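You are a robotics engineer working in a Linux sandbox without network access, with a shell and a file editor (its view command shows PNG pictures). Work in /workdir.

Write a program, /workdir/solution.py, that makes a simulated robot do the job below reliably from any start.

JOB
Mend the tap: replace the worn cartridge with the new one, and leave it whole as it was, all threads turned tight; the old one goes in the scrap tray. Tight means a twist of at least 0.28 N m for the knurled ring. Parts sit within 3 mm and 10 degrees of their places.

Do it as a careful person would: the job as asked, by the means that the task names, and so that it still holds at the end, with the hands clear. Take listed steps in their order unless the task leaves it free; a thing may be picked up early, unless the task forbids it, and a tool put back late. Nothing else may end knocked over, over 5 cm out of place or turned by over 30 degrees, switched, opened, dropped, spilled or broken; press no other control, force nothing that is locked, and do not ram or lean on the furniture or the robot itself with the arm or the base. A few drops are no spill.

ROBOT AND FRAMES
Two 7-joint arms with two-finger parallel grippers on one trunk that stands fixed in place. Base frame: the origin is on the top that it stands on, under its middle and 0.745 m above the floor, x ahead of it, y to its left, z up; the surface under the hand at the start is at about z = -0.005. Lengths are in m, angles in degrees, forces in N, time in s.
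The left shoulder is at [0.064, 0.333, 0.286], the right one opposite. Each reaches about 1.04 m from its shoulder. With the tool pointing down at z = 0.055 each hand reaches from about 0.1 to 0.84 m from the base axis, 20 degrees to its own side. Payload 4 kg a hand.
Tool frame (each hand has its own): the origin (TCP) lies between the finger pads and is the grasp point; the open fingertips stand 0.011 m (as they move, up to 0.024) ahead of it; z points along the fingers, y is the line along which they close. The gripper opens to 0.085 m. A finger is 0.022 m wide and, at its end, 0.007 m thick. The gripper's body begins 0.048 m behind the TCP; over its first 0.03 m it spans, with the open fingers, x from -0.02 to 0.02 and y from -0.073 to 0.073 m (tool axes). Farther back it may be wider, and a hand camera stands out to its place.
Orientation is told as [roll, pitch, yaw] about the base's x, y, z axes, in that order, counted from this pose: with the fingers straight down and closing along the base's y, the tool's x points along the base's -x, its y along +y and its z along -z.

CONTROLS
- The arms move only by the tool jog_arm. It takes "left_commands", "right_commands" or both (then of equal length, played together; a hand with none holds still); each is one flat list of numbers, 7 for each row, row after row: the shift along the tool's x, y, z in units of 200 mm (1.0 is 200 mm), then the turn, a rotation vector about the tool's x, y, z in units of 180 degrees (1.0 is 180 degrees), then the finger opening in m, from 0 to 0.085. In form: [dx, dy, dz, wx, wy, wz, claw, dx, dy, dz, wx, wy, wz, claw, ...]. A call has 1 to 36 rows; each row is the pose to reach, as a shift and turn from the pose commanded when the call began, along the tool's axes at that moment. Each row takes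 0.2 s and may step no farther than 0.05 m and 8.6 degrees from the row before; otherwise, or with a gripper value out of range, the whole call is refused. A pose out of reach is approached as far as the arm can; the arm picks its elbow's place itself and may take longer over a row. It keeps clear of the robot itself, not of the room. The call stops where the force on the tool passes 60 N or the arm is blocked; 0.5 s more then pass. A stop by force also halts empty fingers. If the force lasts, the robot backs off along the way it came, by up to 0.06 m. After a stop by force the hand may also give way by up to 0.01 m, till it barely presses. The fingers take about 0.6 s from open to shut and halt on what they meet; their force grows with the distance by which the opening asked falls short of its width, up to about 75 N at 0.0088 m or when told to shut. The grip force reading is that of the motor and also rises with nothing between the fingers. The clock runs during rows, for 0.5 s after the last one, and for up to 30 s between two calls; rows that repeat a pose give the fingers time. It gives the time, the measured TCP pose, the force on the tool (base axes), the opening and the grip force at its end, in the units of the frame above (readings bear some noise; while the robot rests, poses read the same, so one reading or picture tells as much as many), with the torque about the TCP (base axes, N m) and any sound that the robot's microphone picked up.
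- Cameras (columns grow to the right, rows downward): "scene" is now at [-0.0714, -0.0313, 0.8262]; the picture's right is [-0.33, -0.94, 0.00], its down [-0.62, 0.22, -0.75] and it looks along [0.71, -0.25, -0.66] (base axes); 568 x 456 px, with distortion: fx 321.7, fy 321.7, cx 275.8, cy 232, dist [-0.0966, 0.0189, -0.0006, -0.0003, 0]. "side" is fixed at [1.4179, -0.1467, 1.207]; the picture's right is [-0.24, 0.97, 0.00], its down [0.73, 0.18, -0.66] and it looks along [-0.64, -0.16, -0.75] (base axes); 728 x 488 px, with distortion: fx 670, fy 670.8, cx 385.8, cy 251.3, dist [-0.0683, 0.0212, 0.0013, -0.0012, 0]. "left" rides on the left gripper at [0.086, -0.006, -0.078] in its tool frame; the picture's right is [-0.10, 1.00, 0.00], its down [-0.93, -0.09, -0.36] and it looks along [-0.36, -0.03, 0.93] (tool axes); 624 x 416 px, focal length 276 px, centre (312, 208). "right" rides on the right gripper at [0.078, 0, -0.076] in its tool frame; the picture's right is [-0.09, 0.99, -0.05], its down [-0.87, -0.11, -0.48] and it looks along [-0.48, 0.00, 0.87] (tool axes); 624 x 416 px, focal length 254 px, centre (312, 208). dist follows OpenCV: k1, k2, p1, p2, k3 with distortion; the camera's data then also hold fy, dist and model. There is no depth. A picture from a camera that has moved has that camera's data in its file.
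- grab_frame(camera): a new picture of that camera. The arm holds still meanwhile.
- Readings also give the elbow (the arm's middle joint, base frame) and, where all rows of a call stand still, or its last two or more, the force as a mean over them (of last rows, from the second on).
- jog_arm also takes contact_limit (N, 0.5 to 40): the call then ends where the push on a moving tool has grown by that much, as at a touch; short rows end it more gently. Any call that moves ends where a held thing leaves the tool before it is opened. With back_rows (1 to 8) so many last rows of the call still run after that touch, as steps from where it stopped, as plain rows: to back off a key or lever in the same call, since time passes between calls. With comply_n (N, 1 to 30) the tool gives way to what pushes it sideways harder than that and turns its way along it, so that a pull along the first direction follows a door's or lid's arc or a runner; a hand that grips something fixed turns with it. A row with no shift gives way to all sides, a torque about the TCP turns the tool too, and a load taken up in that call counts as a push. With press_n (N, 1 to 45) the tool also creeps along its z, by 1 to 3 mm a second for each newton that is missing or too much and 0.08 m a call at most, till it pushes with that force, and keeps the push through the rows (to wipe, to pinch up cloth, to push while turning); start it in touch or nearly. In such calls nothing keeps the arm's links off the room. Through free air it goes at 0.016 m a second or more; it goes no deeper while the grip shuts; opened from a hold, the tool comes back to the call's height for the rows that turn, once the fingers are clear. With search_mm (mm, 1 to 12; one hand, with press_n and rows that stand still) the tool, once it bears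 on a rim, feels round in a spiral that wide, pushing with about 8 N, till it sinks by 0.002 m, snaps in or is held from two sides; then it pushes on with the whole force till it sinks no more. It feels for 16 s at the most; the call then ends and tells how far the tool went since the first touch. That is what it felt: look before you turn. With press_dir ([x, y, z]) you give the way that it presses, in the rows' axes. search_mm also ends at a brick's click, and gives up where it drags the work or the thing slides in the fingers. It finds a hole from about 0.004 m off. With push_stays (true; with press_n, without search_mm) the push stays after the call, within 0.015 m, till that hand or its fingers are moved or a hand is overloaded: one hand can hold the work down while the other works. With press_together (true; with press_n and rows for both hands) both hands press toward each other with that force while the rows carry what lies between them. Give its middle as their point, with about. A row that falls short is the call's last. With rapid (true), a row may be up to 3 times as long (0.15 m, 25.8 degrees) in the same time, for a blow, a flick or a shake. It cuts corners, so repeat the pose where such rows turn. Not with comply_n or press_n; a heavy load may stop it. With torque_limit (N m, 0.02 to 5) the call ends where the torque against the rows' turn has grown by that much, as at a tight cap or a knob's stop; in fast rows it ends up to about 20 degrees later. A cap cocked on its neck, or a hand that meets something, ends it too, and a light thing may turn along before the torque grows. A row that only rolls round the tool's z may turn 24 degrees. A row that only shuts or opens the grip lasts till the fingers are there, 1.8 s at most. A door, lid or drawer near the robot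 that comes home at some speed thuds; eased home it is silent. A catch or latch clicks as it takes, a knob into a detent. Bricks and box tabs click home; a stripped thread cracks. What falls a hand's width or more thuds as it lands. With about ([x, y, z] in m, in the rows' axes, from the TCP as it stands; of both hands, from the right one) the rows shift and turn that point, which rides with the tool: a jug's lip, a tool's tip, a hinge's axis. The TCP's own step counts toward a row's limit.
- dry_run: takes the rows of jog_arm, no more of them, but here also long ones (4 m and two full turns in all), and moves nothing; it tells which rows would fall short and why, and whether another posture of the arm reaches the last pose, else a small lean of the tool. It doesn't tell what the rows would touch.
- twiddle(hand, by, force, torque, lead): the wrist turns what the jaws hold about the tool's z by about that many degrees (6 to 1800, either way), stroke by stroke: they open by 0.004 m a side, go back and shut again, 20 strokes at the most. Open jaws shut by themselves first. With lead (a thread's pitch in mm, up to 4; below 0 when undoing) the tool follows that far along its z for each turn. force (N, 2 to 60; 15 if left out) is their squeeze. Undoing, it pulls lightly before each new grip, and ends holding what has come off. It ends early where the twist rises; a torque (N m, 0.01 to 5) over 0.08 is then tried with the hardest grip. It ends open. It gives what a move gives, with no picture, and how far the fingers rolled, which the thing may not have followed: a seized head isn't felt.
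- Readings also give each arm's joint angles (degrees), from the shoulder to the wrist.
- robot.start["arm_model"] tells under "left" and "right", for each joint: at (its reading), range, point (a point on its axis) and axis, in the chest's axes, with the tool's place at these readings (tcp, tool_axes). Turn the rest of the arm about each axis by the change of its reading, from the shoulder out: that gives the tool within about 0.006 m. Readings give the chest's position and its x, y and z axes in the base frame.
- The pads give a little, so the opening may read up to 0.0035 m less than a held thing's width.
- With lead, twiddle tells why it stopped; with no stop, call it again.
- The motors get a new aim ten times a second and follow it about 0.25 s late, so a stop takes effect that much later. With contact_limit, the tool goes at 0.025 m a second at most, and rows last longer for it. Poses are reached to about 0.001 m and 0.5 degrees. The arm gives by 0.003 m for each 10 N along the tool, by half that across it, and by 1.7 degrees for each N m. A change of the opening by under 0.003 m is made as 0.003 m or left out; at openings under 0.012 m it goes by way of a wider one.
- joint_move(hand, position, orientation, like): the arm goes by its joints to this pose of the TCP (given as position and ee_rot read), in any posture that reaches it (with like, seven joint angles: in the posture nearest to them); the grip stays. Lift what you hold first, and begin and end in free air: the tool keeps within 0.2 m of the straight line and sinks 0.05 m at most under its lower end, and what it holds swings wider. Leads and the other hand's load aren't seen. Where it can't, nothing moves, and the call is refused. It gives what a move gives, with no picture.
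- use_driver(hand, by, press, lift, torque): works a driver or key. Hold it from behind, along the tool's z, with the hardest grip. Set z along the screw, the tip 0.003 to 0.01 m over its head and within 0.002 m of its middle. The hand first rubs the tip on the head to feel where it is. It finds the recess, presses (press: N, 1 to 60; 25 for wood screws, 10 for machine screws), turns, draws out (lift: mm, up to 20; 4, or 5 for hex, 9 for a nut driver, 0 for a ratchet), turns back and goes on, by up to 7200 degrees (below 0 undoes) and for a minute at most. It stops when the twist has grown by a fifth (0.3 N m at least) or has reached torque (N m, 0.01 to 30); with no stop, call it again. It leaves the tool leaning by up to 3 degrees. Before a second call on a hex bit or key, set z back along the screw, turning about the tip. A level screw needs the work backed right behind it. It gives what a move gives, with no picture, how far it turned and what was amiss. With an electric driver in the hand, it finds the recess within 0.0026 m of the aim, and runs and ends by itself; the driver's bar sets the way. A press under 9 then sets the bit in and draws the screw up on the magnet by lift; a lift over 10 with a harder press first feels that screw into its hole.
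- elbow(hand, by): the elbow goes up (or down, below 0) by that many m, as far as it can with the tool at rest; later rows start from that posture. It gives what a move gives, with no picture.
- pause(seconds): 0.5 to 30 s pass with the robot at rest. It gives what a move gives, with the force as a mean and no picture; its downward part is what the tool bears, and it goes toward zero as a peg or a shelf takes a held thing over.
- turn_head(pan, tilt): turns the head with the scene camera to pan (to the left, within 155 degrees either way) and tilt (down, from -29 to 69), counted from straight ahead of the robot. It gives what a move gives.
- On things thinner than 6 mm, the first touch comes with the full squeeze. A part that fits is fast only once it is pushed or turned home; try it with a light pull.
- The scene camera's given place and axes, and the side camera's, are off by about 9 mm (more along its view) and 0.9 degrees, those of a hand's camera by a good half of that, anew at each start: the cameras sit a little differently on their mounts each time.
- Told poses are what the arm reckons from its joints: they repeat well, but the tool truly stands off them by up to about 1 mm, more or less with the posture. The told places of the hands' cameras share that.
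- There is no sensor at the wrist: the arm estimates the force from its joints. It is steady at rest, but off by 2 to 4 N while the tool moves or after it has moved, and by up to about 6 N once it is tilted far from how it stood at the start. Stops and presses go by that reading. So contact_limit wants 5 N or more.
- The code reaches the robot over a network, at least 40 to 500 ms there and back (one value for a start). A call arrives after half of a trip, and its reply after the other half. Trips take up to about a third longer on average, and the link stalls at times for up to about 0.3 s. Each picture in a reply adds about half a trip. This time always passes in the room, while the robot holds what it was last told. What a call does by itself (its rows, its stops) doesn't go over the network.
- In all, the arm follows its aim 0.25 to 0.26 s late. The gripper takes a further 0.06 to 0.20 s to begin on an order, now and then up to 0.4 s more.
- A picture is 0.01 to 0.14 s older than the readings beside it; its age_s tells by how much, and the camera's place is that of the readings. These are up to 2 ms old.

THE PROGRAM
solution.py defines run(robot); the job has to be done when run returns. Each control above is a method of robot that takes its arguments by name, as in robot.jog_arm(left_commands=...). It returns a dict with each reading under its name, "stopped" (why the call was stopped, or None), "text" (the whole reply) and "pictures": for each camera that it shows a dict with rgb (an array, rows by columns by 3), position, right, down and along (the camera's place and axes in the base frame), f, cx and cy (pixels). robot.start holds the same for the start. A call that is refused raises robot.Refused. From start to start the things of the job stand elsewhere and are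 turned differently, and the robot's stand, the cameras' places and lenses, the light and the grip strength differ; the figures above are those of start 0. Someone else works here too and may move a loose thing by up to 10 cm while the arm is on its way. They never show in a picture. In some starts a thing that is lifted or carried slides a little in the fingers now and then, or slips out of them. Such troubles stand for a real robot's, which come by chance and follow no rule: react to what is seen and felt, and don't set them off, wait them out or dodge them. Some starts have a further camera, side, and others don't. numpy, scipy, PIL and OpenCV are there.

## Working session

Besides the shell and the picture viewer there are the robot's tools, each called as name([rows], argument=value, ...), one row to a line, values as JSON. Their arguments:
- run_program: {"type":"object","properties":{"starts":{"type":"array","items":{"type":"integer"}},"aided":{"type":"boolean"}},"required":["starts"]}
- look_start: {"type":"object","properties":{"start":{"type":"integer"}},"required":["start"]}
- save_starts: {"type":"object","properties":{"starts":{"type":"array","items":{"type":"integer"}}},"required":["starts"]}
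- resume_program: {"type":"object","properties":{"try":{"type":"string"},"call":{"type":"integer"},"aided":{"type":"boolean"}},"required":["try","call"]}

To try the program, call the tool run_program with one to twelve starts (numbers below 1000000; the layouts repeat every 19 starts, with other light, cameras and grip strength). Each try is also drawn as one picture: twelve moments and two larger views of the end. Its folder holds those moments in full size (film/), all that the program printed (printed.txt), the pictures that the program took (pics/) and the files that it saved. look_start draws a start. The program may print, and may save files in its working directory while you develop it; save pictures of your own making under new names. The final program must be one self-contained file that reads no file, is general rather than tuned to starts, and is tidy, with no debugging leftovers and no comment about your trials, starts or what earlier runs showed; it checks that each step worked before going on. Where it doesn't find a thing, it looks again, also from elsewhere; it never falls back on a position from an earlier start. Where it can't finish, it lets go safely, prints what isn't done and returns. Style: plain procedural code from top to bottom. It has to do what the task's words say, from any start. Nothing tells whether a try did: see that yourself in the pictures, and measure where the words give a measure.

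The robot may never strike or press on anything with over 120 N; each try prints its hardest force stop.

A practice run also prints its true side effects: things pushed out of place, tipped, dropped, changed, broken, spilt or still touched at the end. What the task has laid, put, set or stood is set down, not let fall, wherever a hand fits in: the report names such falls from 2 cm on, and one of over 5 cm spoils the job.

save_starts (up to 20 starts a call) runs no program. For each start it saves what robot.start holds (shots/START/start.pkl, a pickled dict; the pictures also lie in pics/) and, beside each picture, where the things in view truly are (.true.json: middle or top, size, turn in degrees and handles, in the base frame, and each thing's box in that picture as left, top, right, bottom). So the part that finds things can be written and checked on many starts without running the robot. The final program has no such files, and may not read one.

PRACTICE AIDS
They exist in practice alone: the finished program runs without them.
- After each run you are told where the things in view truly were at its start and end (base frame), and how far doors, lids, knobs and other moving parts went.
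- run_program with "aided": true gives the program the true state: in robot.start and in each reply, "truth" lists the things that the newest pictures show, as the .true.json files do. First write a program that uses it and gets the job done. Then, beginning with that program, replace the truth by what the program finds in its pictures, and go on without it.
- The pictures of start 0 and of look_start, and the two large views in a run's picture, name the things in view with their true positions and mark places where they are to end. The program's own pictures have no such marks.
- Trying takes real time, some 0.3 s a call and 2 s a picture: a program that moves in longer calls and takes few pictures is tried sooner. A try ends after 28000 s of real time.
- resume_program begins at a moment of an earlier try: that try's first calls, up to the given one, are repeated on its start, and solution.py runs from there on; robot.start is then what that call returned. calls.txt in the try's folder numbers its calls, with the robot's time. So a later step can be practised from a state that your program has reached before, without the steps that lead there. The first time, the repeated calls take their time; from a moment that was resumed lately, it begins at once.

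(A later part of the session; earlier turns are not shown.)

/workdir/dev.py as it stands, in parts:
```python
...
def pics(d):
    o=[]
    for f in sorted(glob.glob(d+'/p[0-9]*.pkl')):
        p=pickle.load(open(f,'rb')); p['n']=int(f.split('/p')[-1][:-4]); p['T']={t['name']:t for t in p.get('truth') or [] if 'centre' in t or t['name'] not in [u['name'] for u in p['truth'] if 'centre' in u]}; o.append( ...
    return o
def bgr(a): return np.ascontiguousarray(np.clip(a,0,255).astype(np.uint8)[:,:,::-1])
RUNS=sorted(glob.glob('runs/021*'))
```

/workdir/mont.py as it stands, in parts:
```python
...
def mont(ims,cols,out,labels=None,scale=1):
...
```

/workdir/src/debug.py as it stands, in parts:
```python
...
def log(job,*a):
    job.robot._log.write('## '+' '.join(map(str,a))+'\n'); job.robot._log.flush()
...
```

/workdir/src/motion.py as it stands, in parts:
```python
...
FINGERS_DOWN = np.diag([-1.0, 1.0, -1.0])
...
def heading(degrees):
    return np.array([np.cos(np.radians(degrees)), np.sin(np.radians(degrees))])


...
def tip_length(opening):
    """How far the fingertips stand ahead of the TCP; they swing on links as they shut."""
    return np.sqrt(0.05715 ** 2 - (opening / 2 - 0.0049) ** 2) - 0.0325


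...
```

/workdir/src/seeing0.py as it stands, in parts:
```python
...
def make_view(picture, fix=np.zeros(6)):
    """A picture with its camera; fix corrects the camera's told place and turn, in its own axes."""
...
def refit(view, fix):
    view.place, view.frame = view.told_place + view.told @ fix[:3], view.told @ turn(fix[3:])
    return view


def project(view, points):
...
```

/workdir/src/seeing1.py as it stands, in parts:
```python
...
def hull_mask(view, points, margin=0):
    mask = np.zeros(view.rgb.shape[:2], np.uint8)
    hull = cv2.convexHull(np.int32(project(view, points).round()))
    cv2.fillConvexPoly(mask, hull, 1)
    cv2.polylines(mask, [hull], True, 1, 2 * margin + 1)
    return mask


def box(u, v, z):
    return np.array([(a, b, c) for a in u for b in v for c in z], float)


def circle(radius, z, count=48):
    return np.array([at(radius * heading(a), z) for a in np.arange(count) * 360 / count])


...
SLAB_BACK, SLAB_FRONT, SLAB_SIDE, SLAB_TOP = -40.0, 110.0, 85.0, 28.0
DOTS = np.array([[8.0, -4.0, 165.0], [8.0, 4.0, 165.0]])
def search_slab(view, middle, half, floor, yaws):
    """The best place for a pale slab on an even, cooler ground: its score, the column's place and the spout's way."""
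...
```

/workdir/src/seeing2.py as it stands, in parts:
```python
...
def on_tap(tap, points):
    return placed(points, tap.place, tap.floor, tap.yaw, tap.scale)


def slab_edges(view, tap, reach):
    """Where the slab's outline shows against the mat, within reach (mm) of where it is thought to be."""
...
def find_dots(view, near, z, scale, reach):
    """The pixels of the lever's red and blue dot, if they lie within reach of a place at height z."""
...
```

```bash
cd /workdir && cat src/seeing0.py src/seeing1.py src/seeing2.py && cat dev.py t1.py t3.py mont.py pm.py lg.sh
```

```text
# ---------------------------------------------------------------- pictures

def make_view(picture, fix=np.zeros(6)):
    """A picture with its camera; fix corrects the camera's told place and turn, in its own axes."""
    told = np.array([picture["right"], picture["down"], picture["along"]], float).T
    view = SimpleNamespace(rgb=np.array(picture["rgb"], np.float32), told=told,
                           told_place=np.array(picture["position"], float),
                           focal=np.array([picture["f"], picture.get("fy", picture["f"])]),
                           centre=np.array([picture["cx"], picture["cy"]]) - 0.5, dist=picture.get("dist"))
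    view.clear = np.ones(view.rgb.shape[:2], np.float32)
    return refit(view, fix)


def refit(view, fix):
    view.place, view.frame = view.told_place + view.told @ fix[:3], view.told @ turn(fix[3:])
    return view


def project(view, points):
    local = (np.asarray(points) - view.place) @ view.frame
    flat = local[..., :2] / np.maximum(local[..., 2:], 1e-4)
    if view.dist is not None:
        square = np.minimum((flat ** 2).sum(-1, keepdims=True), 2.0)
        flat = flat * (1 + view.dist[0] * square + view.dist[1] * square ** 2)
    return np.clip(flat * view.focal + view.centre, -9000, 9000)


def unproject(view, pixels, z):
    """Where the rays through these pixels of a hand's camera meet the level z."""
    flat = (np.asarray(pixels, float) - view.centre) / view.focal
    rays = np.concatenate([flat, np.ones_like(flat[..., :1])], -1) @ view.frame.T
    return view.place + rays * (z - view.place[2]) / rays[..., 2:]


def sample(image, pixels):
    """The image's values at these pixels; 0 outside it."""
    listed = np.asarray(pixels, np.float32).reshape(-1, 2)
    padded = np.pad(listed, ((0, -len(listed) % 512), (0, 0))).reshape(-1, 512, 2)
    values = cv2.remap(image, padded, None, cv2.INTER_LINEAR)
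    return values.reshape(-1, *image.shape[2:])[:len(listed)].reshape(*np.shape(pixels)[:-1], *image.shape[2:])


def grid(middle, half, cell, z):
    """Points of a level square."""
    steps = np.arange(-round(half / cell), round(half / cell) + 1) * cell
    x, y = np.meshgrid(middle[0] + steps, middle[1] + steps)
    return np.dstack([x, y, np.full_like(x, z)])


def tints(rgb):
    """Brightness, redness and blueness on a log scale, so that shade and a colour cast only shift them."""
    r, g, b = np.moveaxis(np.log(rgb + 8), -1, 0)
    return np.stack([g, r - (g + b) / 2, b - g], -1)


def blur(image, sigma):
    return cv2.GaussianBlur(image, (0, 0), sigma)


def placed(points, xy, z, yaw, scale):
    """Points of a model, given in mm, in the base frame."""
    return at(xy, z) + np.asarray(points, float) * scale / 1000 @ turn([0, 0, yaw]).T


def hull_mask(view, points, margin=0):
    mask = np.zeros(view.rgb.shape[:2], np.uint8)
    hull = cv2.convexHull(np.int32(project(view, points).round()))
    cv2.fillConvexPoly(mask, hull, 1)
    cv2.polylines(mask, [hull], True, 1, 2 * margin + 1)
    return mask


def box(u, v, z):
    return np.array([(a, b, c) for a in u for b in v for c in z], float)


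def circle(radius, z, count=48):
    return np.array([at(radius * heading(a), z) for a in np.arange(count) * 360 / count])


# ---------------------------------------------------------------- finding the tap

SLAB_BACK, SLAB_FRONT, SLAB_SIDE, SLAB_TOP = -40.0, 110.0, 85.0, 28.0
DOTS = np.array([[8.0, -4.0, 165.0], [8.0, 4.0, 165.0]])


def search_slab(view, middle, half, floor, yaws):
    """The best place for a pale slab on an even, cooler ground: its score, the column's place and the spout's way."""
    cell, best = 0.005, (-np.inf, None, None)
    image = np.dstack([tints(blur(view.rgb, 0.8)), view.clear])
    square = grid([0, 0], half + 0.12, cell, 0) * 1000
    long, wide = round((SLAB_FRONT - SLAB_BACK) / 2000 / cell), round(SLAB_SIDE / 1000 / cell)
    probes = [(np.array([a * long, b * wide * 0.6]), np.array([a, 0])) for a in (-1, 1) for b in (-1, 1)]
    probes += [(np.array([a * long * 0.55, b * wide]), np.array([0, b])) for a in (-1, 0, 1) for b in (-1, 1)]
    for yaw in yaws:
        points = placed(square, middle, floor + SLAB_TOP / 1000, yaw, 1.0)
        top = sample(image, project(view, points))
        strips = [cv2.blur(top, (2, 8)), cv2.blur(top, (8, 2))]
        steps, around = [], []
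        for point, normal in probes:
            inner, outer, beyond = (np.roll(strips[abs(normal[1])], -np.int32(point + k * normal), (1, 0))
                                    for k in (-1.5, 2, 6))
            seen = (inner[..., 3] > 0.99) & (beyond[..., 3] > 0.99)
            paler, warmer = inner[..., :2].sum(-1) - outer[..., :2].sum(-1), inner[..., 1] - beyond[..., 1]
            steps.append(seen * np.clip(np.minimum(paler / 0.3, np.minimum(warmer, 0.65 - warmer) / 0.15), -1, 1)
                         + 0.1 * seen * np.clip(paler, -1, 1))
            around.append(beyond[..., 1:3])
        uneven = np.abs(around - np.median(around, 0)).sum(-1)
        score = np.mean(steps, 0) - 3 * np.minimum(uneven, 0.15).mean(0)
        spot = np.unravel_index(score.argmax(), score.shape)
        if score[spot] > best[0]:
            best = score[spot], points[spot][:2] - (SLAB_FRONT + SLAB_BACK) / 2000 * heading(yaw), yaw
    return best


def slab_outline():
    """Points along the slab's upper edges, each with its outward normal, in mm."""
    along, across = np.linspace(SLAB_BACK + 7, SLAB_FRONT - 7, 30), np.linspace(7 - SLAB_SIDE, SLAB_SIDE - 7, 34)
    rows = [(u, side * SLAB_SIDE, SLAB_TOP, 0, side, 0) for side in (-1, 1) for u in along]
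    rows += [(u, v, SLAB_TOP, side, 0, 0) for side, u in ((-1, SLAB_BACK), (1, SLAB_FRONT)) for v in across]
    return np.array(rows)[:, :3], np.array(rows)[:, 3:]


def on_tap(tap, points):
    return placed(points, tap.place, tap.floor, tap.yaw, tap.scale)


def slab_edges(view, tap, reach):
    """Where the slab's outline shows against the mat, within reach (mm) of where it is thought to be."""
    points, normals = slab_outline()
    offsets = np.arange(-reach - 4, reach + 4.01, 0.25)
    lines = on_tap(tap, points[:, None] + normals[:, None] * offsets[:, None])
    pixels = project(view, lines)
    column = np.vstack([circle(30, SLAB_TOP, 12), circle(25, 165, 12)])
    hidden = hull_mask(view, on_tap(tap, column), 2) | hull_mask(view, on_tap(tap, box((0, 140), (-14, 14), (70, 110))), 2)
    hidden |= hull_mask(view, on_tap(tap, box((0, 88), (-10, 10), (150, 165))), 2)
    usable = sample(view.clear * (1 - hidden), pixels).min(1) > 0.99
    usable &= ((view.place - on_tap(tap, points)) * (lines[:, -1] - lines[:, 0])).sum(1) < 0
    colours = sample(blur(view.rgb, 0.8), pixels)
    fall = -ndimage.gaussian_filter1d(colours[..., 0], 2, order=1)
    peak = fall[:, 16:-16].argmax(1) + 16
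    rows = np.arange(len(points))
    step = tints(colours[rows, peak - 15]) - tints(colours[rows, peak + 15])
    usable &= (step[:, 0] + step[:, 1] > 0.12) & (step[:, 1] > 0.06)
    before, middle, after = (fall[rows, peak + k] for k in (-1, 0, 1))
    share = np.clip((after - before) / np.maximum(4 * middle - 2 * before - 2 * after, 1e-6), -1, 1)
    found = pixels[rows, peak] + (pixels[rows, peak + 1] - pixels[rows, peak]) * share[:, None]
    tangent = project(view, on_tap(tap, points + np.cross(normals, [0, 0, 1]))) - project(view, on_tap(tap, points))
    across = tangent[:, ::-1] * [1, -1] / np.linalg.norm(tangent, axis=1, keepdims=True)
    return points[usable], found[usable], across[usable]


def find_dots(view, near, z, scale, reach):
    """The pixels of the lever's red and blue dot, if they lie within reach of a place at height z."""
    points = grid(near, reach + 0.012, 0.0005, z)
    top = sample(view.rgb * view.clear[..., None], project(view, points))
    spots = []
    for tint in (top[..., 0] - np.maximum(top[..., 1], top[..., 2]), top[..., 2] - top[..., 0]):
        peaks = blur(tint, 2.5) - blur(tint, 8)
        rows, columns = np.nonzero((peaks == ndimage.maximum_filter(peaks, 9)) & (peaks > 6))
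        spots.append([(peaks[r, c], r, c, peaks) for r, c in zip(rows, columns) if min(r, c) > 6 and max(r, c) < len(top) - 7])
    gap = np.linalg.norm(DOTS[0] - DOTS[1]) * scale / 0.5
    pairs = [(a, b) for a in spots[0] for b in spots[1] if abs(np.hypot(a[1] - b[1], a[2] - b[2]) / gap - 1) < 0.3]
    if not pairs:
        return None
    middles = []
    for height, r, c, peaks in max(pairs, key=lambda pair: pair[0][0] * pair[1][0]):
        weights = np.maximum(peaks[r - 6:r + 7, c - 6:c + 7] - height / 2, 0)[..., None]
        middles.append((points[r - 6:r + 7, c - 6:c + 7] * weights).sum((0, 1)) / weights.sum())
    return project(view, middles)
import glob,pickle,json,os,sys,time
import numpy as np,cv2
from mont import mont
np.set_printoptions(precision=2,suppress=True,linewidth=170)
for f in ['src/motion.py']+sorted(glob.glob('src/seeing*.py')): exec(compile(open(f).read(),f,'exec'))
def shot(i):
    s=pickle.load(open(f'shots/{i}/start.pkl','rb')); T={}
    for f in glob.glob(f'shots/{i}/pics/*.true.json'):
        j=json.load(open(f))
        for t in (j if isinstance(j,list) else j.get('things',[])): T[t['name']]=t
    return s,T
def pics(d):
    o=[]
    for f in sorted(glob.glob(d+'/p[0-9]*.pkl')):
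        p=pickle.load(open(f,'rb')); p['n']=int(f.split('/p')[-1][:-4]); p['T']={t['name']:t for t in p.get('truth') or [] if 'centre' in t or t['name'] not in [u['name'] for u in p['truth'] if 'centre' in u]}; o.append(p)
    return o
def bgr(a): return np.ascontiguousarray(np.clip(a,0,255).astype(np.uint8)[:,:,::-1])
RUNS=sorted(glob.glob('runs/021*'))
from dev import *
for i in range(19):
    s,T=shot(i); v=make_view(s['pictures']['scene']); t0=time.time()
    sc,c,a=search_slab(v,[0.5,0],0.6,0.003,np.arange(-90,90,10))
    print(i,round(sc,2),(c-T['chrome dome']['centre'][:2])*1000,a-T['chrome dome']['yaw']+90,round(time.time()-t0,1))
for d in RUNS:
    p=pics(d)[1]; T=p['T']; v=make_view(p); t0=time.time()
    sc,c,a=search_slab(v,T['chrome dome']['centre'][:2],0.2,0.003,T['chrome dome']['yaw']-90+np.arange(-41,40,4))
    print(d,round(sc,2),(c-T['chrome dome']['centre'][:2])*1000,a-T['chrome dome']['yaw']+90,round(time.time()-t0,1))
from dev import *
for d in RUNS:
    P=pics(d)[1:5]; T=P[0]['T']; m=T['new cartridge']['foot_top_z'][0]; s=(T['tap lever']['foot_top_z'][1]-m)/0.1665
    s2=np.mean([T['mixer tap']['size'][1]/0.170,T['mixer tap']['size'][0]/0.2,s])
    tap=SimpleNamespace(place=np.array(T['chrome dome']['centre'][:2]),floor=m,yaw=T['chrome dome']['yaw']-90,scale=s2)
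    V=[make_view(p) for p in P]
    E=[slab_edges(v,tap,14) for v in V]; D=[find_dots(v,tap.place,m+0.165*s,s,0.03) for v in V]
    def res(x,parts=False):
        t=SimpleNamespace(place=tap.place,floor=m,yaw=tap.yaw+x[6],scale=s2); r=[]; rd=[]
        for v,(pt,f,n),dd in zip(V,E,D):
            refit(v,np.r_[x[:3]/1000,x[3:6]]); q=pt.copy(); q[:,0]+=(pt[:,0]==SLAB_BACK)*x[7]+(pt[:,0]==SLAB_FRONT)*x[8]; q[:,1]+=(pt[:,1]==-SLAB_SIDE)*x[9]+(pt[:,1]==SLAB_SIDE)*x[10]; q[:,2]+=x[11]
            r.append(((project(v,on_tap(t,q))-f)*n).sum(1))
            if dd is not None: rd.append(3*(project(v,on_tap(t,DOTS+[[x[12],x[13],0],[x[14],x[15],0]]))-dd).ravel())
        if parts: return np.concatenate(r),np.concatenate(rd)
        return np.concatenate(r+rd+[x[:3]/10,x[3:6]/2])
    x=least_squares(res,np.zeros(16),loss='soft_l1',f_scale=1).x; x=least_squares(res,x,loss='cauchy',f_scale=0.5).x; r,rd=res(x,True)
    print(d[9:],round(s2,3),'fix',x[:7],'slab',x[7:12]+[SLAB_BACK,SLAB_FRONT,-SLAB_SIDE,SLAB_SIDE,SLAB_TOP],'dots',x[12:]+DOTS[:,:2].ravel(),len(r),np.percentile(abs(r),[50,90]),len(rd),round(abs(rd).max()/3,2))
import sys,cv2,numpy as np
def mont(ims,cols,out,labels=None,scale=1):
    h=max(i.shape[0] for i in ims);w=max(i.shape[1] for i in ims)
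    rows=(len(ims)+cols-1)//cols
    M=np.zeros((rows*h,cols*w,3),np.uint8)
    for k,i in enumerate(ims):
        i=i.copy()
        if labels: cv2.putText(i,str(labels[k]),(5,22),0,0.7,(0,255,255),2)
        M[k//cols*h:k//cols*h+i.shape[0],k%cols*w:k%cols*w+i.shape[1]]=i
    if scale!=1: M=cv2.resize(M,None,fx=scale,fy=scale,interpolation=cv2.INTER_AREA if scale<1 else cv2.INTER_CUBIC)
    cv2.imwrite(out,M)
if __name__=='__main__':
    out=sys.argv[1];cols=int(sys.argv[2]);sc=float(sys.argv[3])
    mont([cv2.imread(f) for f in sys.argv[4:]],cols,out,[f.replace('/pics','').replace('shots/','').replace('.png','')[-24:] for f in sys.argv[4:]],sc)
import sys,pickle,glob,cv2
from mont import mont
run=glob.glob('runs/'+sys.argv[1]+'*')[0]; a,b=int(sys.argv[2]),int(sys.argv[3]); cols=int(sys.argv[4]); sc=float(sys.argv[5])
ims=[];lab=[]
for f in sorted(glob.glob(run+'/p[0-9]*.pkl')):
    n=int(f.split('/p')[-1][:-4])
    if a<=n<=b:
        p=pickle.load(open(f,'rb')); ims.append(cv2.resize(p['rgb'][:,:,::-1],(624,416)) if p['rgb'].shape[0]!=416 else p['rgb'][:,:,::-1]); lab.append(n)
mont(ims,cols,'tmp/m.png',lab,sc); print(lab)
#!/bin/bash
# lg.sh run from to things
d=$(ls -d runs/$1* | head -1); python3 - "$d" "$2" "$3" "$4" <<'P'
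import sys,re
d,a,b,th=sys.argv[1:5]; n=0
for l in open(d+'/log.txt'):
    l=l.rstrip()
    if l[0].isdigit(): n=int(l.split()[0])
    if not int(a)<=n<=int(b): continue
    p=l.split(' |'); o=p[0]
    o=re.sub(r'stopped in row (\d+) \(\w+ hand\): the ',r'STOP\1 ',o).replace('on the tool changed by as much as','')
    if 'q' in th.split(',') and len(p)>1: o+=' '+p[1]
    if len(p)>2: o+=' '+' '.join(x for x in p[2].split() if x.split(':')[0] in th.split(','))
    print(o)
P
```

```bash
cd /workdir && python3 pm.py 021_start6 0 140 5 0.6
```

```text
[5, 9, 11, 14, 16, 28, 31, 33, 40, 43, 47, 50, 52, 59, 62, 113, 115, 122, 125]
```

View /workdir/tmp/m.png

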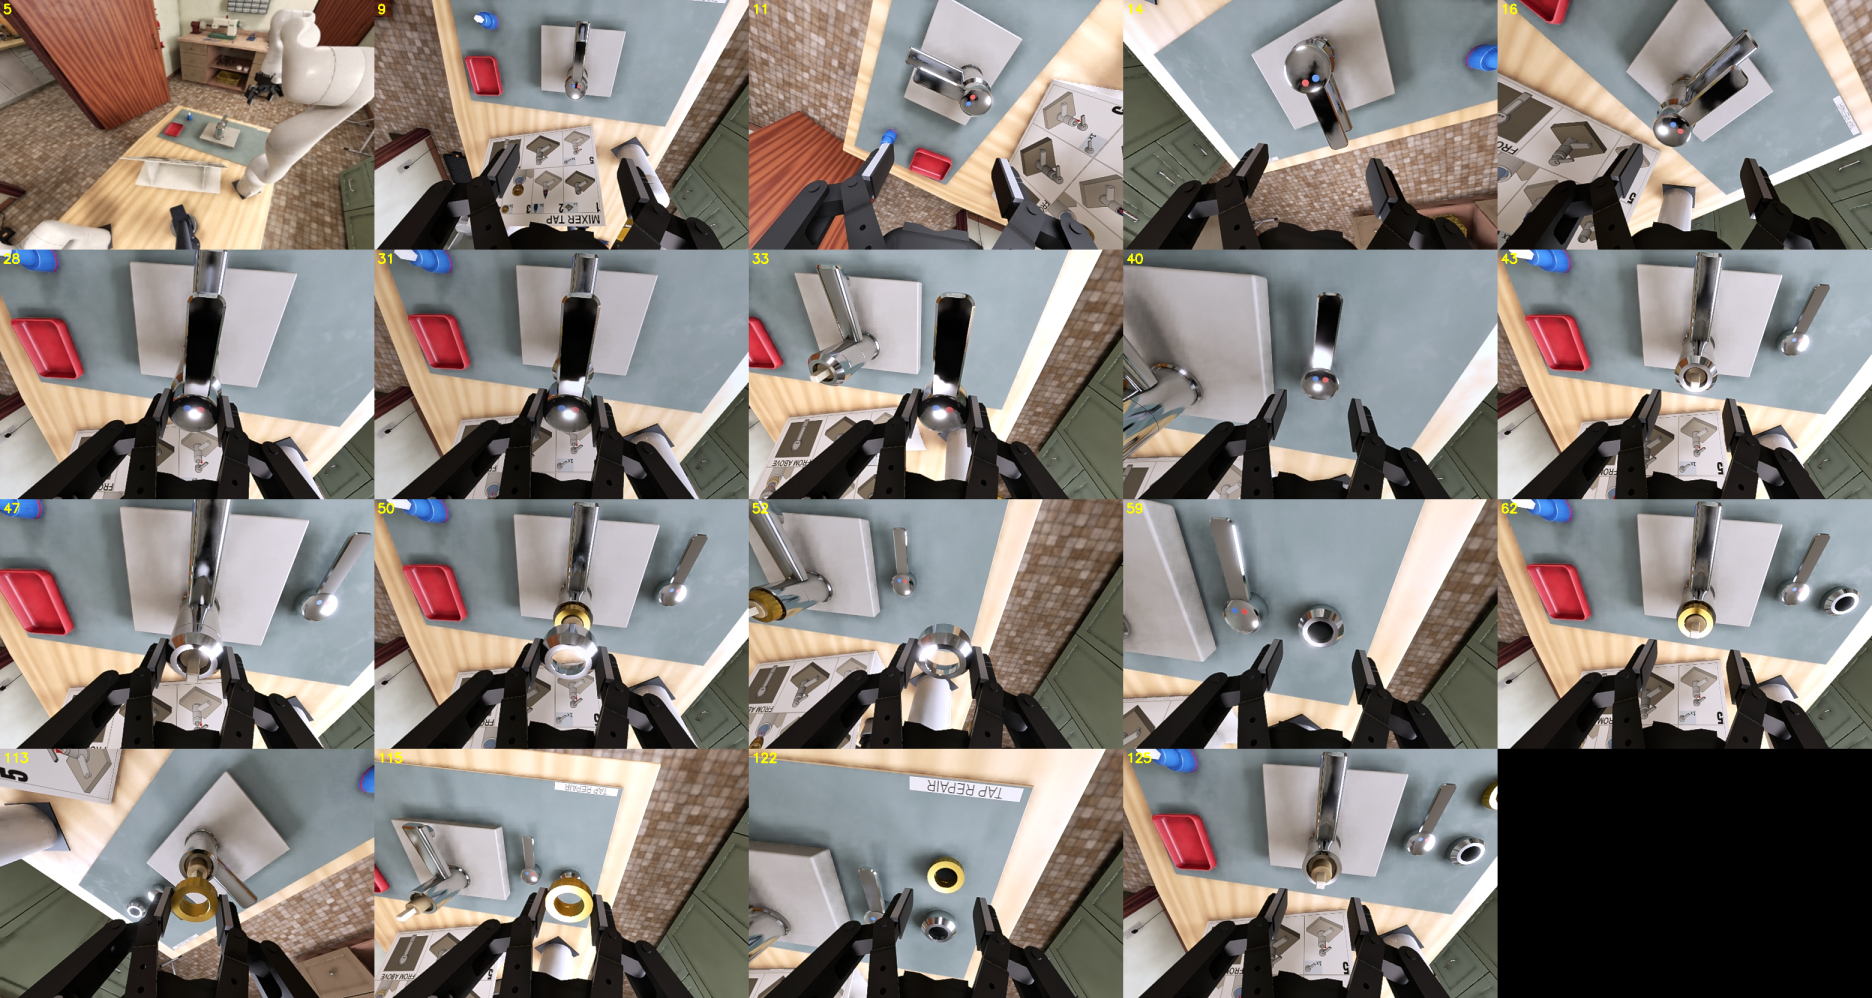

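View /workdir/start0/pics/000_scene.png

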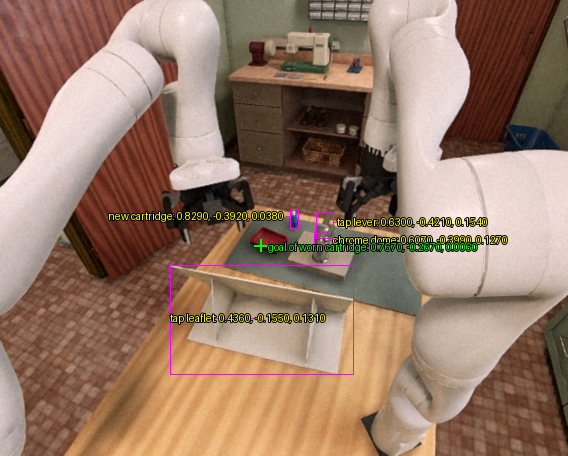

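```bash
cd /workdir && python3 pm.py 021_start6 126 500 6 0.52
```

```text
[141, 149, 151, 153, 160, 165, 167, 169, 171, 173, 178, 182, 184, 186, 193, 195, 197, 199, 205, 209, 211, 213, 277, 279, 281, 283, 288, 292, 296, 305, 307, 309, 311, 313, 315, 319, 323, 331]
```

View /workdir/tmp/m.png

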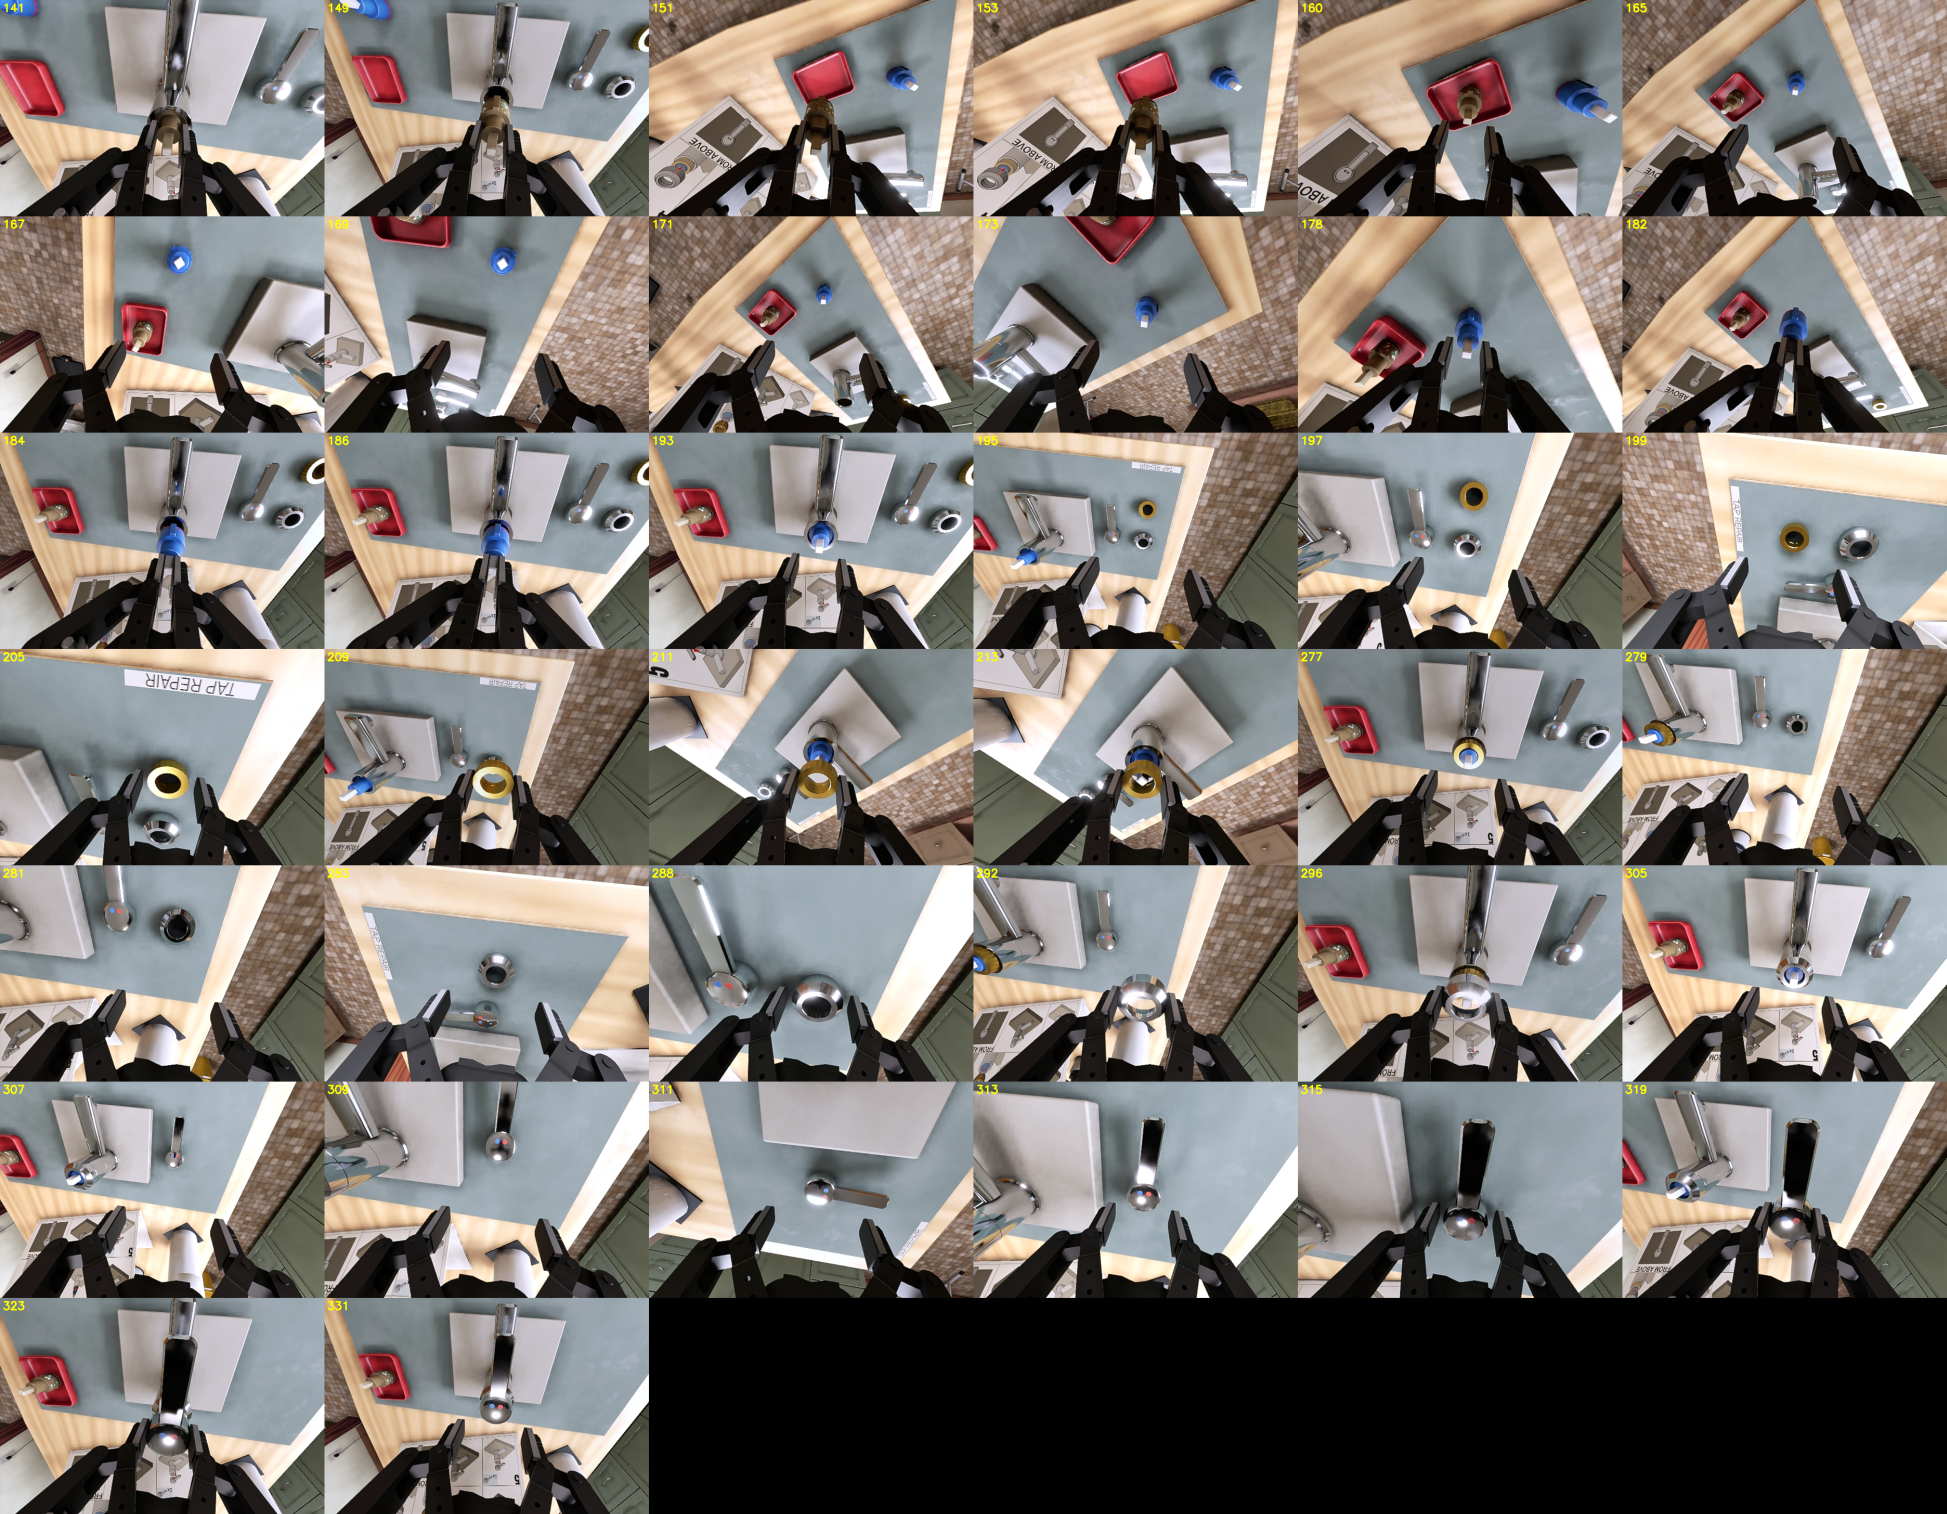

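```bash
cd /workdir && sed -i 's/= -40.0, 110.0, 85.0, 28.0/= -49.5, 109.5, 99.4, 31.5/; s/\[\[8.0, -4.0, 165.0\], \[8.0, 4.0, 165.0\]\]/[[8.0, -4.8, 165.0], [8.0, 4.8, 165.0]]/' src/seeing1.py && timeout 500 python3 t1.py
```

```text
0 0.63 [ -1.56 -35.41] 4.0 1.2
1 0.69 [1.89 5.13] -4.0 1.2
2 0.68 [-17.42  10.43] 0.0 1.2
3 0.63 [-11.58  14.75] -1.0 1.2
4 0.88 [-8.17 25.7 ] 5.0 1.2
5 0.72 [-5.6  11.76] -8.0 1.3
6 0.66 [6.71 4.81] 5.0 1.3
7 0.75 [  5.31 -19.65] -3.0 1.3
8 0.52 [-16.66  -6.01] 0.0 1.2
9 0.85 [5.76 9.53] 9.0 1.3
10 0.73 [-13.25  22.1 ] 0.0 1.2
11 0.83 [  3.43 -15.8 ] 4.0 1.3
12 0.62 [-12.  21.] -4.0 1.3
13 0.64 [14.77  2.98] 3.0 1.3
14 0.51 [-5.    8.18] 0.0 1.3
15 0.86 [1.61 6.31] -3.0 1.2
16 0.66 [-7.88 11.5 ] 3.0 1.2
17 0.8 [-22.69  -7.4 ] 2.0 1.2
18 0.67 [-26.68  -2.63] 2.0 1.2
runs/021_start1 0.75 [0. 0.] -1.0 0.3
runs/021_start10 0.62 [2.92 9.56] 3.0 0.3
runs/021_start12 0.58 [4.73 5.25] -1.0 0.3
runs/021_start13 0.59 [5.59 8.29] -1.0 0.3
runs/021_start16 0.89 [6.8  8.88] -1.0 0.3
runs/021_start18 0.51 [6.92 1.47] -1.0 0.3
runs/021_start19 0.71 [ 3.54 -3.54] -1.0 0.3
runs/021_start3 0.67 [-3.21  3.83] -1.0 0.3
runs/021_start4 0.87 [3.6  3.47] -1.0 0.3
runs/021_start6 0.79 [0. 0.] -1.0 0.3
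runs/021_start8 0.65 [ 8.86 -6.82] -1.0 0.3
runs/021_start9 0.72 [ 16.69 -12.11] -1.0 0.3
```

```bash
cd /workdir && cat >> src/seeing1.py <<'E'


def hand_boxes(opening):
    """The fingers and the gripper's body as convex groups of points in the tool's frame."""
    gap, tip = opening / 2, tip_length(opening)
    pad = np.vstack([box((-0.012, 0.012), (gap, gap + 0.008), [tip]),
                     box((-0.014, 0.014), (gap, gap + 0.02), [tip - 0.04])])
    links = np.vstack([box((-0.02, 0.02), (gap, gap + 0.028), [tip - 0.04]),
                       box((-0.02, 0.02), (0, 0.075), [-0.075])])
    return [part * [1, side, 1] for part in (pad, links) for side in (-1, 1)] + [
        np.vstack([circle(0.038, -0.065, 12), circle(0.045, -0.1, 12)])]


def mask_hand(view, place, frame, opening):
    for points in hand_boxes(opening):
        view.clear *= 1 - hull_mask(view, place + points @ frame.T, 12)
    return view
E
cat >> dev.py <<'E'
def hv(p,fix=np.zeros(6)):
    r=p['read']; h=p['cam']; v=make_view(p,fix)
    v.tool=np.array(r[h+'_position']); v.axes=Rotation.from_euler('xyz',r[h+'_ee_rot'],degrees=True).as_matrix()@FINGERS_DOWN
    return mask_hand(v,v.tool,v.axes,r[h+'_gripper_width'])
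def true_tap(P,p=None):
    T=P[1]['T']; m=T['new cartridge']['foot_top_z'][0] if 'new cartridge' in T else P[0]['T']['new cartridge']['foot_top_z'][0]; s=(T['tap lever']['foot_top_z'][1]-m)/0.1665
    s=np.mean([T['mixer tap']['size'][1]/0.170,T['mixer tap']['size'][0]/0.2,s])
    if p is None: return SimpleNamespace(place=np.array(T['chrome dome']['centre'][:2]),floor=m,yaw=T['chrome dome']['yaw']-90,scale=s)
    t=p['T'].get('mixer tap',T['mixer tap']); a=t['yaw']-90
    return SimpleNamespace(place=np.array(t['centre'][:2])-0.0352*s*heading(a),floor=m,yaw=a,scale=s)
E
cat > t4.py <<'E'
from dev import *
ims=[];lab=[]
for d in RUNS:
    P=pics(d)
    for p in (P[1],P[8]):
        v=hv(p); im=bgr(v.rgb); e=cv2.Canny(np.uint8(v.clear*255),50,100)>0; im[e]=(0,255,0); ims.append(im[170:]); lab.append(d[14:]+p['cam'][0])
mont(ims,4,'tmp/m.png',lab,0.7)
E
python3 t4.py
```

```text
(no output)
```

View /workdir/tmp/m.png

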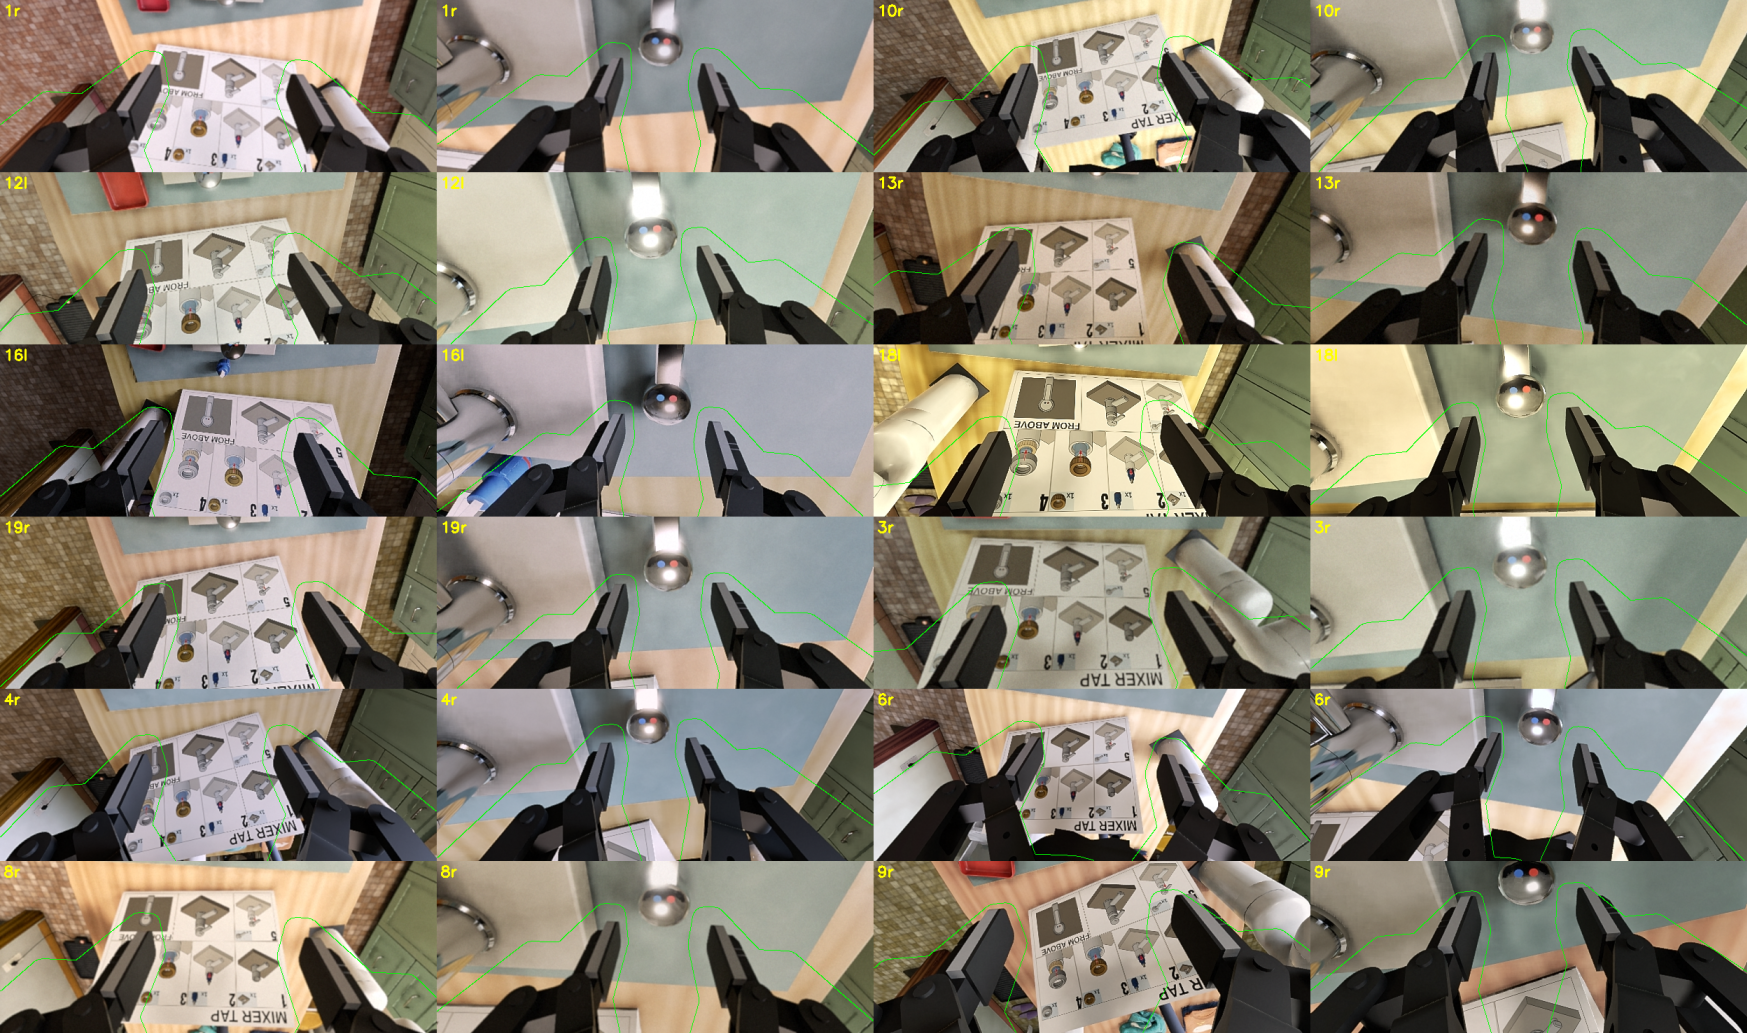

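```bash
cd /workdir && sed -i 's/circle(0.038, -0.065, 12)/circle(0.038, -0.055, 12)/' src/seeing1.py && cat >> src/seeing2.py <<'E'


def changed(tap, change):
    """The tap moved by so many mm in x and y, degrees, mm in z and percent of its size."""
    return SimpleNamespace(place=tap.place + change[:2] / 1000, yaw=tap.yaw + change[2],
                           floor=tap.floor + change[3] / 1000, scale=tap.scale + change[4] / 100)


def edge_errors(view, tap, edges):
    points, pixels, across = edges
    return ((project(view, on_tap(tap, points)) - pixels) * across).sum(1)


def calibrate(views, tap, fix, touches=()):
    """Fit the tap and the camera's fix to pictures of the whole tap and to touches (height in the model, z)."""
    dots = [find_dots(view, tap.place, on_tap(tap, DOTS)[0, 2], tap.scale, 0.035) for view in views]

    def errors(x):
        guess, parts = changed(tap, x[:5]), [x[5:] / [4, 4, 6, 0.4, 0.4, 0.4]]
        for view, edges, pixels in zip(views, outlines, dots):
            refit(view, x[5:])
            parts.append(edge_errors(view, guess, edges))
            if pixels is not None:
                parts += [(project(view, on_tap(guess, DOTS)) - pixels).ravel()] * 6
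        parts += [[(on_tap(guess, [0, 0, height])[2] - z) * 1000] * 12 for height, z in touches]
        return np.concatenate(parts + parts[:1] * 3)

    for reach in (22, 10, 4):
        outlines = [slab_edges(refit(view, fix), tap, reach) for view in views]
        found = least_squares(errors, np.r_[np.zeros(5), fix], loss="soft_l1" if reach > 4 else "cauchy")
        tap, fix = changed(tap, found.x[:5]), found.x[5:]
    agree = sum((abs(edge_errors(refit(view, fix), tap, edges)) < 1.2).sum() for view, edges in zip(views, outlines))
    return tap, fix, agree / len(views)


def track_slab(view, tap, reaches=(9, 3)):
    """The tap as one picture shows it, or None if its slab is not near there."""
    for reach in reaches:
        edges = slab_edges(view, tap, reach)
        if len(edges[0]) < 25:
            return None
        found = least_squares(lambda x: np.r_[edge_errors(view, changed(tap, np.r_[x, 0, 0]), edges), x / 30],
                              np.zeros(3), loss="soft_l1", f_scale=0.5)
        tap = changed(tap, np.r_[found.x, 0, 0])
    agree, sides = abs(found.fun[:-3]) < 1.5, abs(edges[0][:, 1]) == SLAB_SIDE
    return tap if min((agree & sides).sum(), (agree & ~sides).sum()) >= 8 and agree.mean() > 0.6 else None
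E
python3 - <<'E'
import re
s=open('/workdir/src/seeing0.py').read()
s=s.replace("view.told @ fix[:3], view","view.told @ fix[:3] / 1000, view").replace("told place and turn, in its own axes","told place (mm) and turn, in its own axes")
open('/workdir/src/seeing0.py','w').write(s)
E
cat > t5.py <<'E'
from dev import *
out={}
for d in RUNS+sorted(glob.glob('runs/019_start[07]')+glob.glob('runs/019_start11')+glob.glob('runs/018_start5')):
    P=pics(d); tt=true_tap(P); V=[hv(p) for p in P[1:5]]; t0=time.time()
    sc,c,a=search_slab(V[0],tt.place,0.1,0.003,tt.yaw+np.arange(-21,20,4))
    tap=SimpleNamespace(place=c,yaw=a,floor=0.003,scale=1.0)
    tap,fix,ag=calibrate(V,tap,np.zeros(6))
    e=lambda t:np.r_[(t.place-tt.place)*1000,t.yaw-tt.yaw,(t.floor-tt.floor)*1000,(t.scale-tt.scale)*100]
    tap2,fix2,ag2=calibrate(V,tap,fix,[(0,tt.floor),(166.5,P[1]['T']['tap lever']['foot_top_z'][1])])
    print(d[9:].ljust(8),e(tap),ag,'|',e(tap2),fix2,ag2,round(time.time()-t0,1)); out[d]=(tap2,fix2)
pickle.dump(out,open('tmp/cal.pkl','wb'))
E
python3 t5.py
```

```text
start1   [-0.43  0.2   0.23 -5.37  0.41] 100.5 | [-0.38  0.16  0.23 -0.04  0.21] [ 0.6  -0.17 -6.78 -0.19 -0.35 -0.15] 100.5 0.3
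start10  [-0.39  1.18  0.29 -7.67 -0.02] 94.0 | [-0.44  1.17  0.29  0.05  0.08] [  1.    -0.33 -10.62   0.36   0.72   0.13] 93.75 0.3
start12  [ 0.45  0.07  0.34 -0.23  0.5 ] 97.75 | [ 0.63  0.08  0.35 -0.23  0.03] [-2.29 -0.54  0.62  0.27 -0.13 -0.02] 97.5 0.3
start13  [-0.39 -0.28  0.31 -4.67  0.03] 85.0 | [-0.33 -0.32  0.31 -0.02 -0.15] [ 3.66  2.01 -3.06  0.03  0.24  0.06] 84.5 0.3
start16  [-0.74 -0.12 -0.89 -1.37 -0.17] 78.25 | [-0.76 -0.13 -0.89  0.03 -0.1 ] [ 0.35  1.08 -0.96 -0.33 -0.47 -0.05] 78.5 0.3
start18  [ 0.1  -1.03  0.04  1.44  0.09] 75.75 | [ 0.12 -1.    0.04 -0.05  0.01] [-2.97  2.12  2.66 -0.25 -0.41 -0.15] 76.0 0.3
start19  [-1.61 -0.25  0.31 -4.06  0.43] 89.25 | [-1.5  -0.33  0.3  -0.09  0.06] [ 1.2   3.96 -0.63 -0.23 -0.19 -0.07] 88.75 0.3
start3   [-0.74 -0.44 -0.29  2.04  0.42] 88.75 | [-0.71 -0.47 -0.28 -0.09  0.27] [-1.23 -1.34  1.59  0.2   0.15  0.06] 88.75 0.3
start4   [-0.22 -0.47 -1.    1.55  0.27] 75.25 | [-0.15 -0.56 -1.   -0.09 -0.04] [ 1.88 -1.15  2.8   0.34 -0.1  -0.07] 75.5 0.3
start6   [  0.1    0.38  -0.49 -12.17   0.36] 95.0 | [ 0.17  0.25 -0.49 -0.13 -0.06] [ -3.2   -1.32 -11.4    0.28  -0.67  -0.11] 95.0 0.3
start8   [ 0.72 -0.17 -0.07  3.4   0.4 ] 88.25 | [ 0.88 -0.2  -0.06 -0.2  -0.05] [-3.06 -0.22  6.49 -0.35 -0.15  0.01] 88.25 0.3
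start9   [-0.22  0.46 -0.44  9.03  0.05] 69.25 | [-0.23  0.48 -0.44  0.03  0.13] [-3.84  7.29  9.2  -0.29  0.13  0.1 ] 69.25 0.3
start5   [ 0.42 -0.37 -0.73  0.84  0.29] 91.5 | [ 0.52 -0.38 -0.73 -0.17 -0.06] [ 6.08  2.85  4.95 -0.1   0.21 -0.03] 91.25 0.3
start0   [-0.41  0.76  0.14  0.78 -0.22] 90.5 | [-0.44  0.79  0.14  0.06 -0.1 ] [-2.69  0.44  0.75 -0.43 -0.09  0.2 ] 90.75 0.3
start11  [-0.75 -0.1  -0.01  5.4   0.36] 91.25 | [-0.75 -0.11 -0.01 -0.04  0.29] [ 1.25 -0.02  6.74  0.12  0.14  0.04] 91.25 0.3
start7   [ 0.01 -0.94  0.64  2.49  0.31] 90.25 | [ 0.05 -0.92  0.64 -0.11  0.13] [-0.74  1.44  4.65 -0.69  0.41  0.16] 90.5 0.3
```

```bash
cd /workdir && cat >> dev.py <<'E'
CAL=pickle.load(open('tmp/cal.pkl','rb')) if os.path.exists('tmp/cal.pkl') else {}
E
cat > t6.py <<'E'
from dev import *
import re
for d,(tap,fix) in CAL.items():
    P=pics(d); o=[]
    for p in P[5:]:
        if p['cam']=='scene' or 'mixer tap' not in p['T']: continue
        v=hv(p,fix); tt=true_tap(P,p)
        if np.linalg.norm(v.tool[:2]-tt.place)>0.01 or v.tool[2]<0.17: continue
        t=track_slab(v,tap)
        o.append('%d:'%p['n']+('none' if t is None else '%.1f,%.1f/%.1f'%(*(t.place-tap.place)*1000,t.yaw-tap.yaw))+'(%.0f)'%(tt.yaw-true_tap(P).yaw))
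    L=[l for l in open(d+'/log.txt') if l.split()[1].startswith('ease<work')][0]
    z=float(re.search(r'\[(\S+) (\S+) (\S+)\]',L).group(3))
    print(d[14:],'touch %.1f'%(z-1000*tip_length(0)-1000*P[1]['T']['tap lever']['foot_top_z'][1]),' '.join(o))
E
python3 t6.py
```

```text
Traceback (most recent call last):
  File "/workdir/t6.py", line 11, in <module>
    L=[l for l in open(d+'/log.txt') if l.split()[1].startswith('ease<work')][0]
      ~~~~~~~~~~~~~~~~~~~~~~~~~~~~~~~~~~~~~~~~~~~~~~~~~~~~~~~~~~~~~~~~~~~~~~~^^^
IndexError: list index out of range
```

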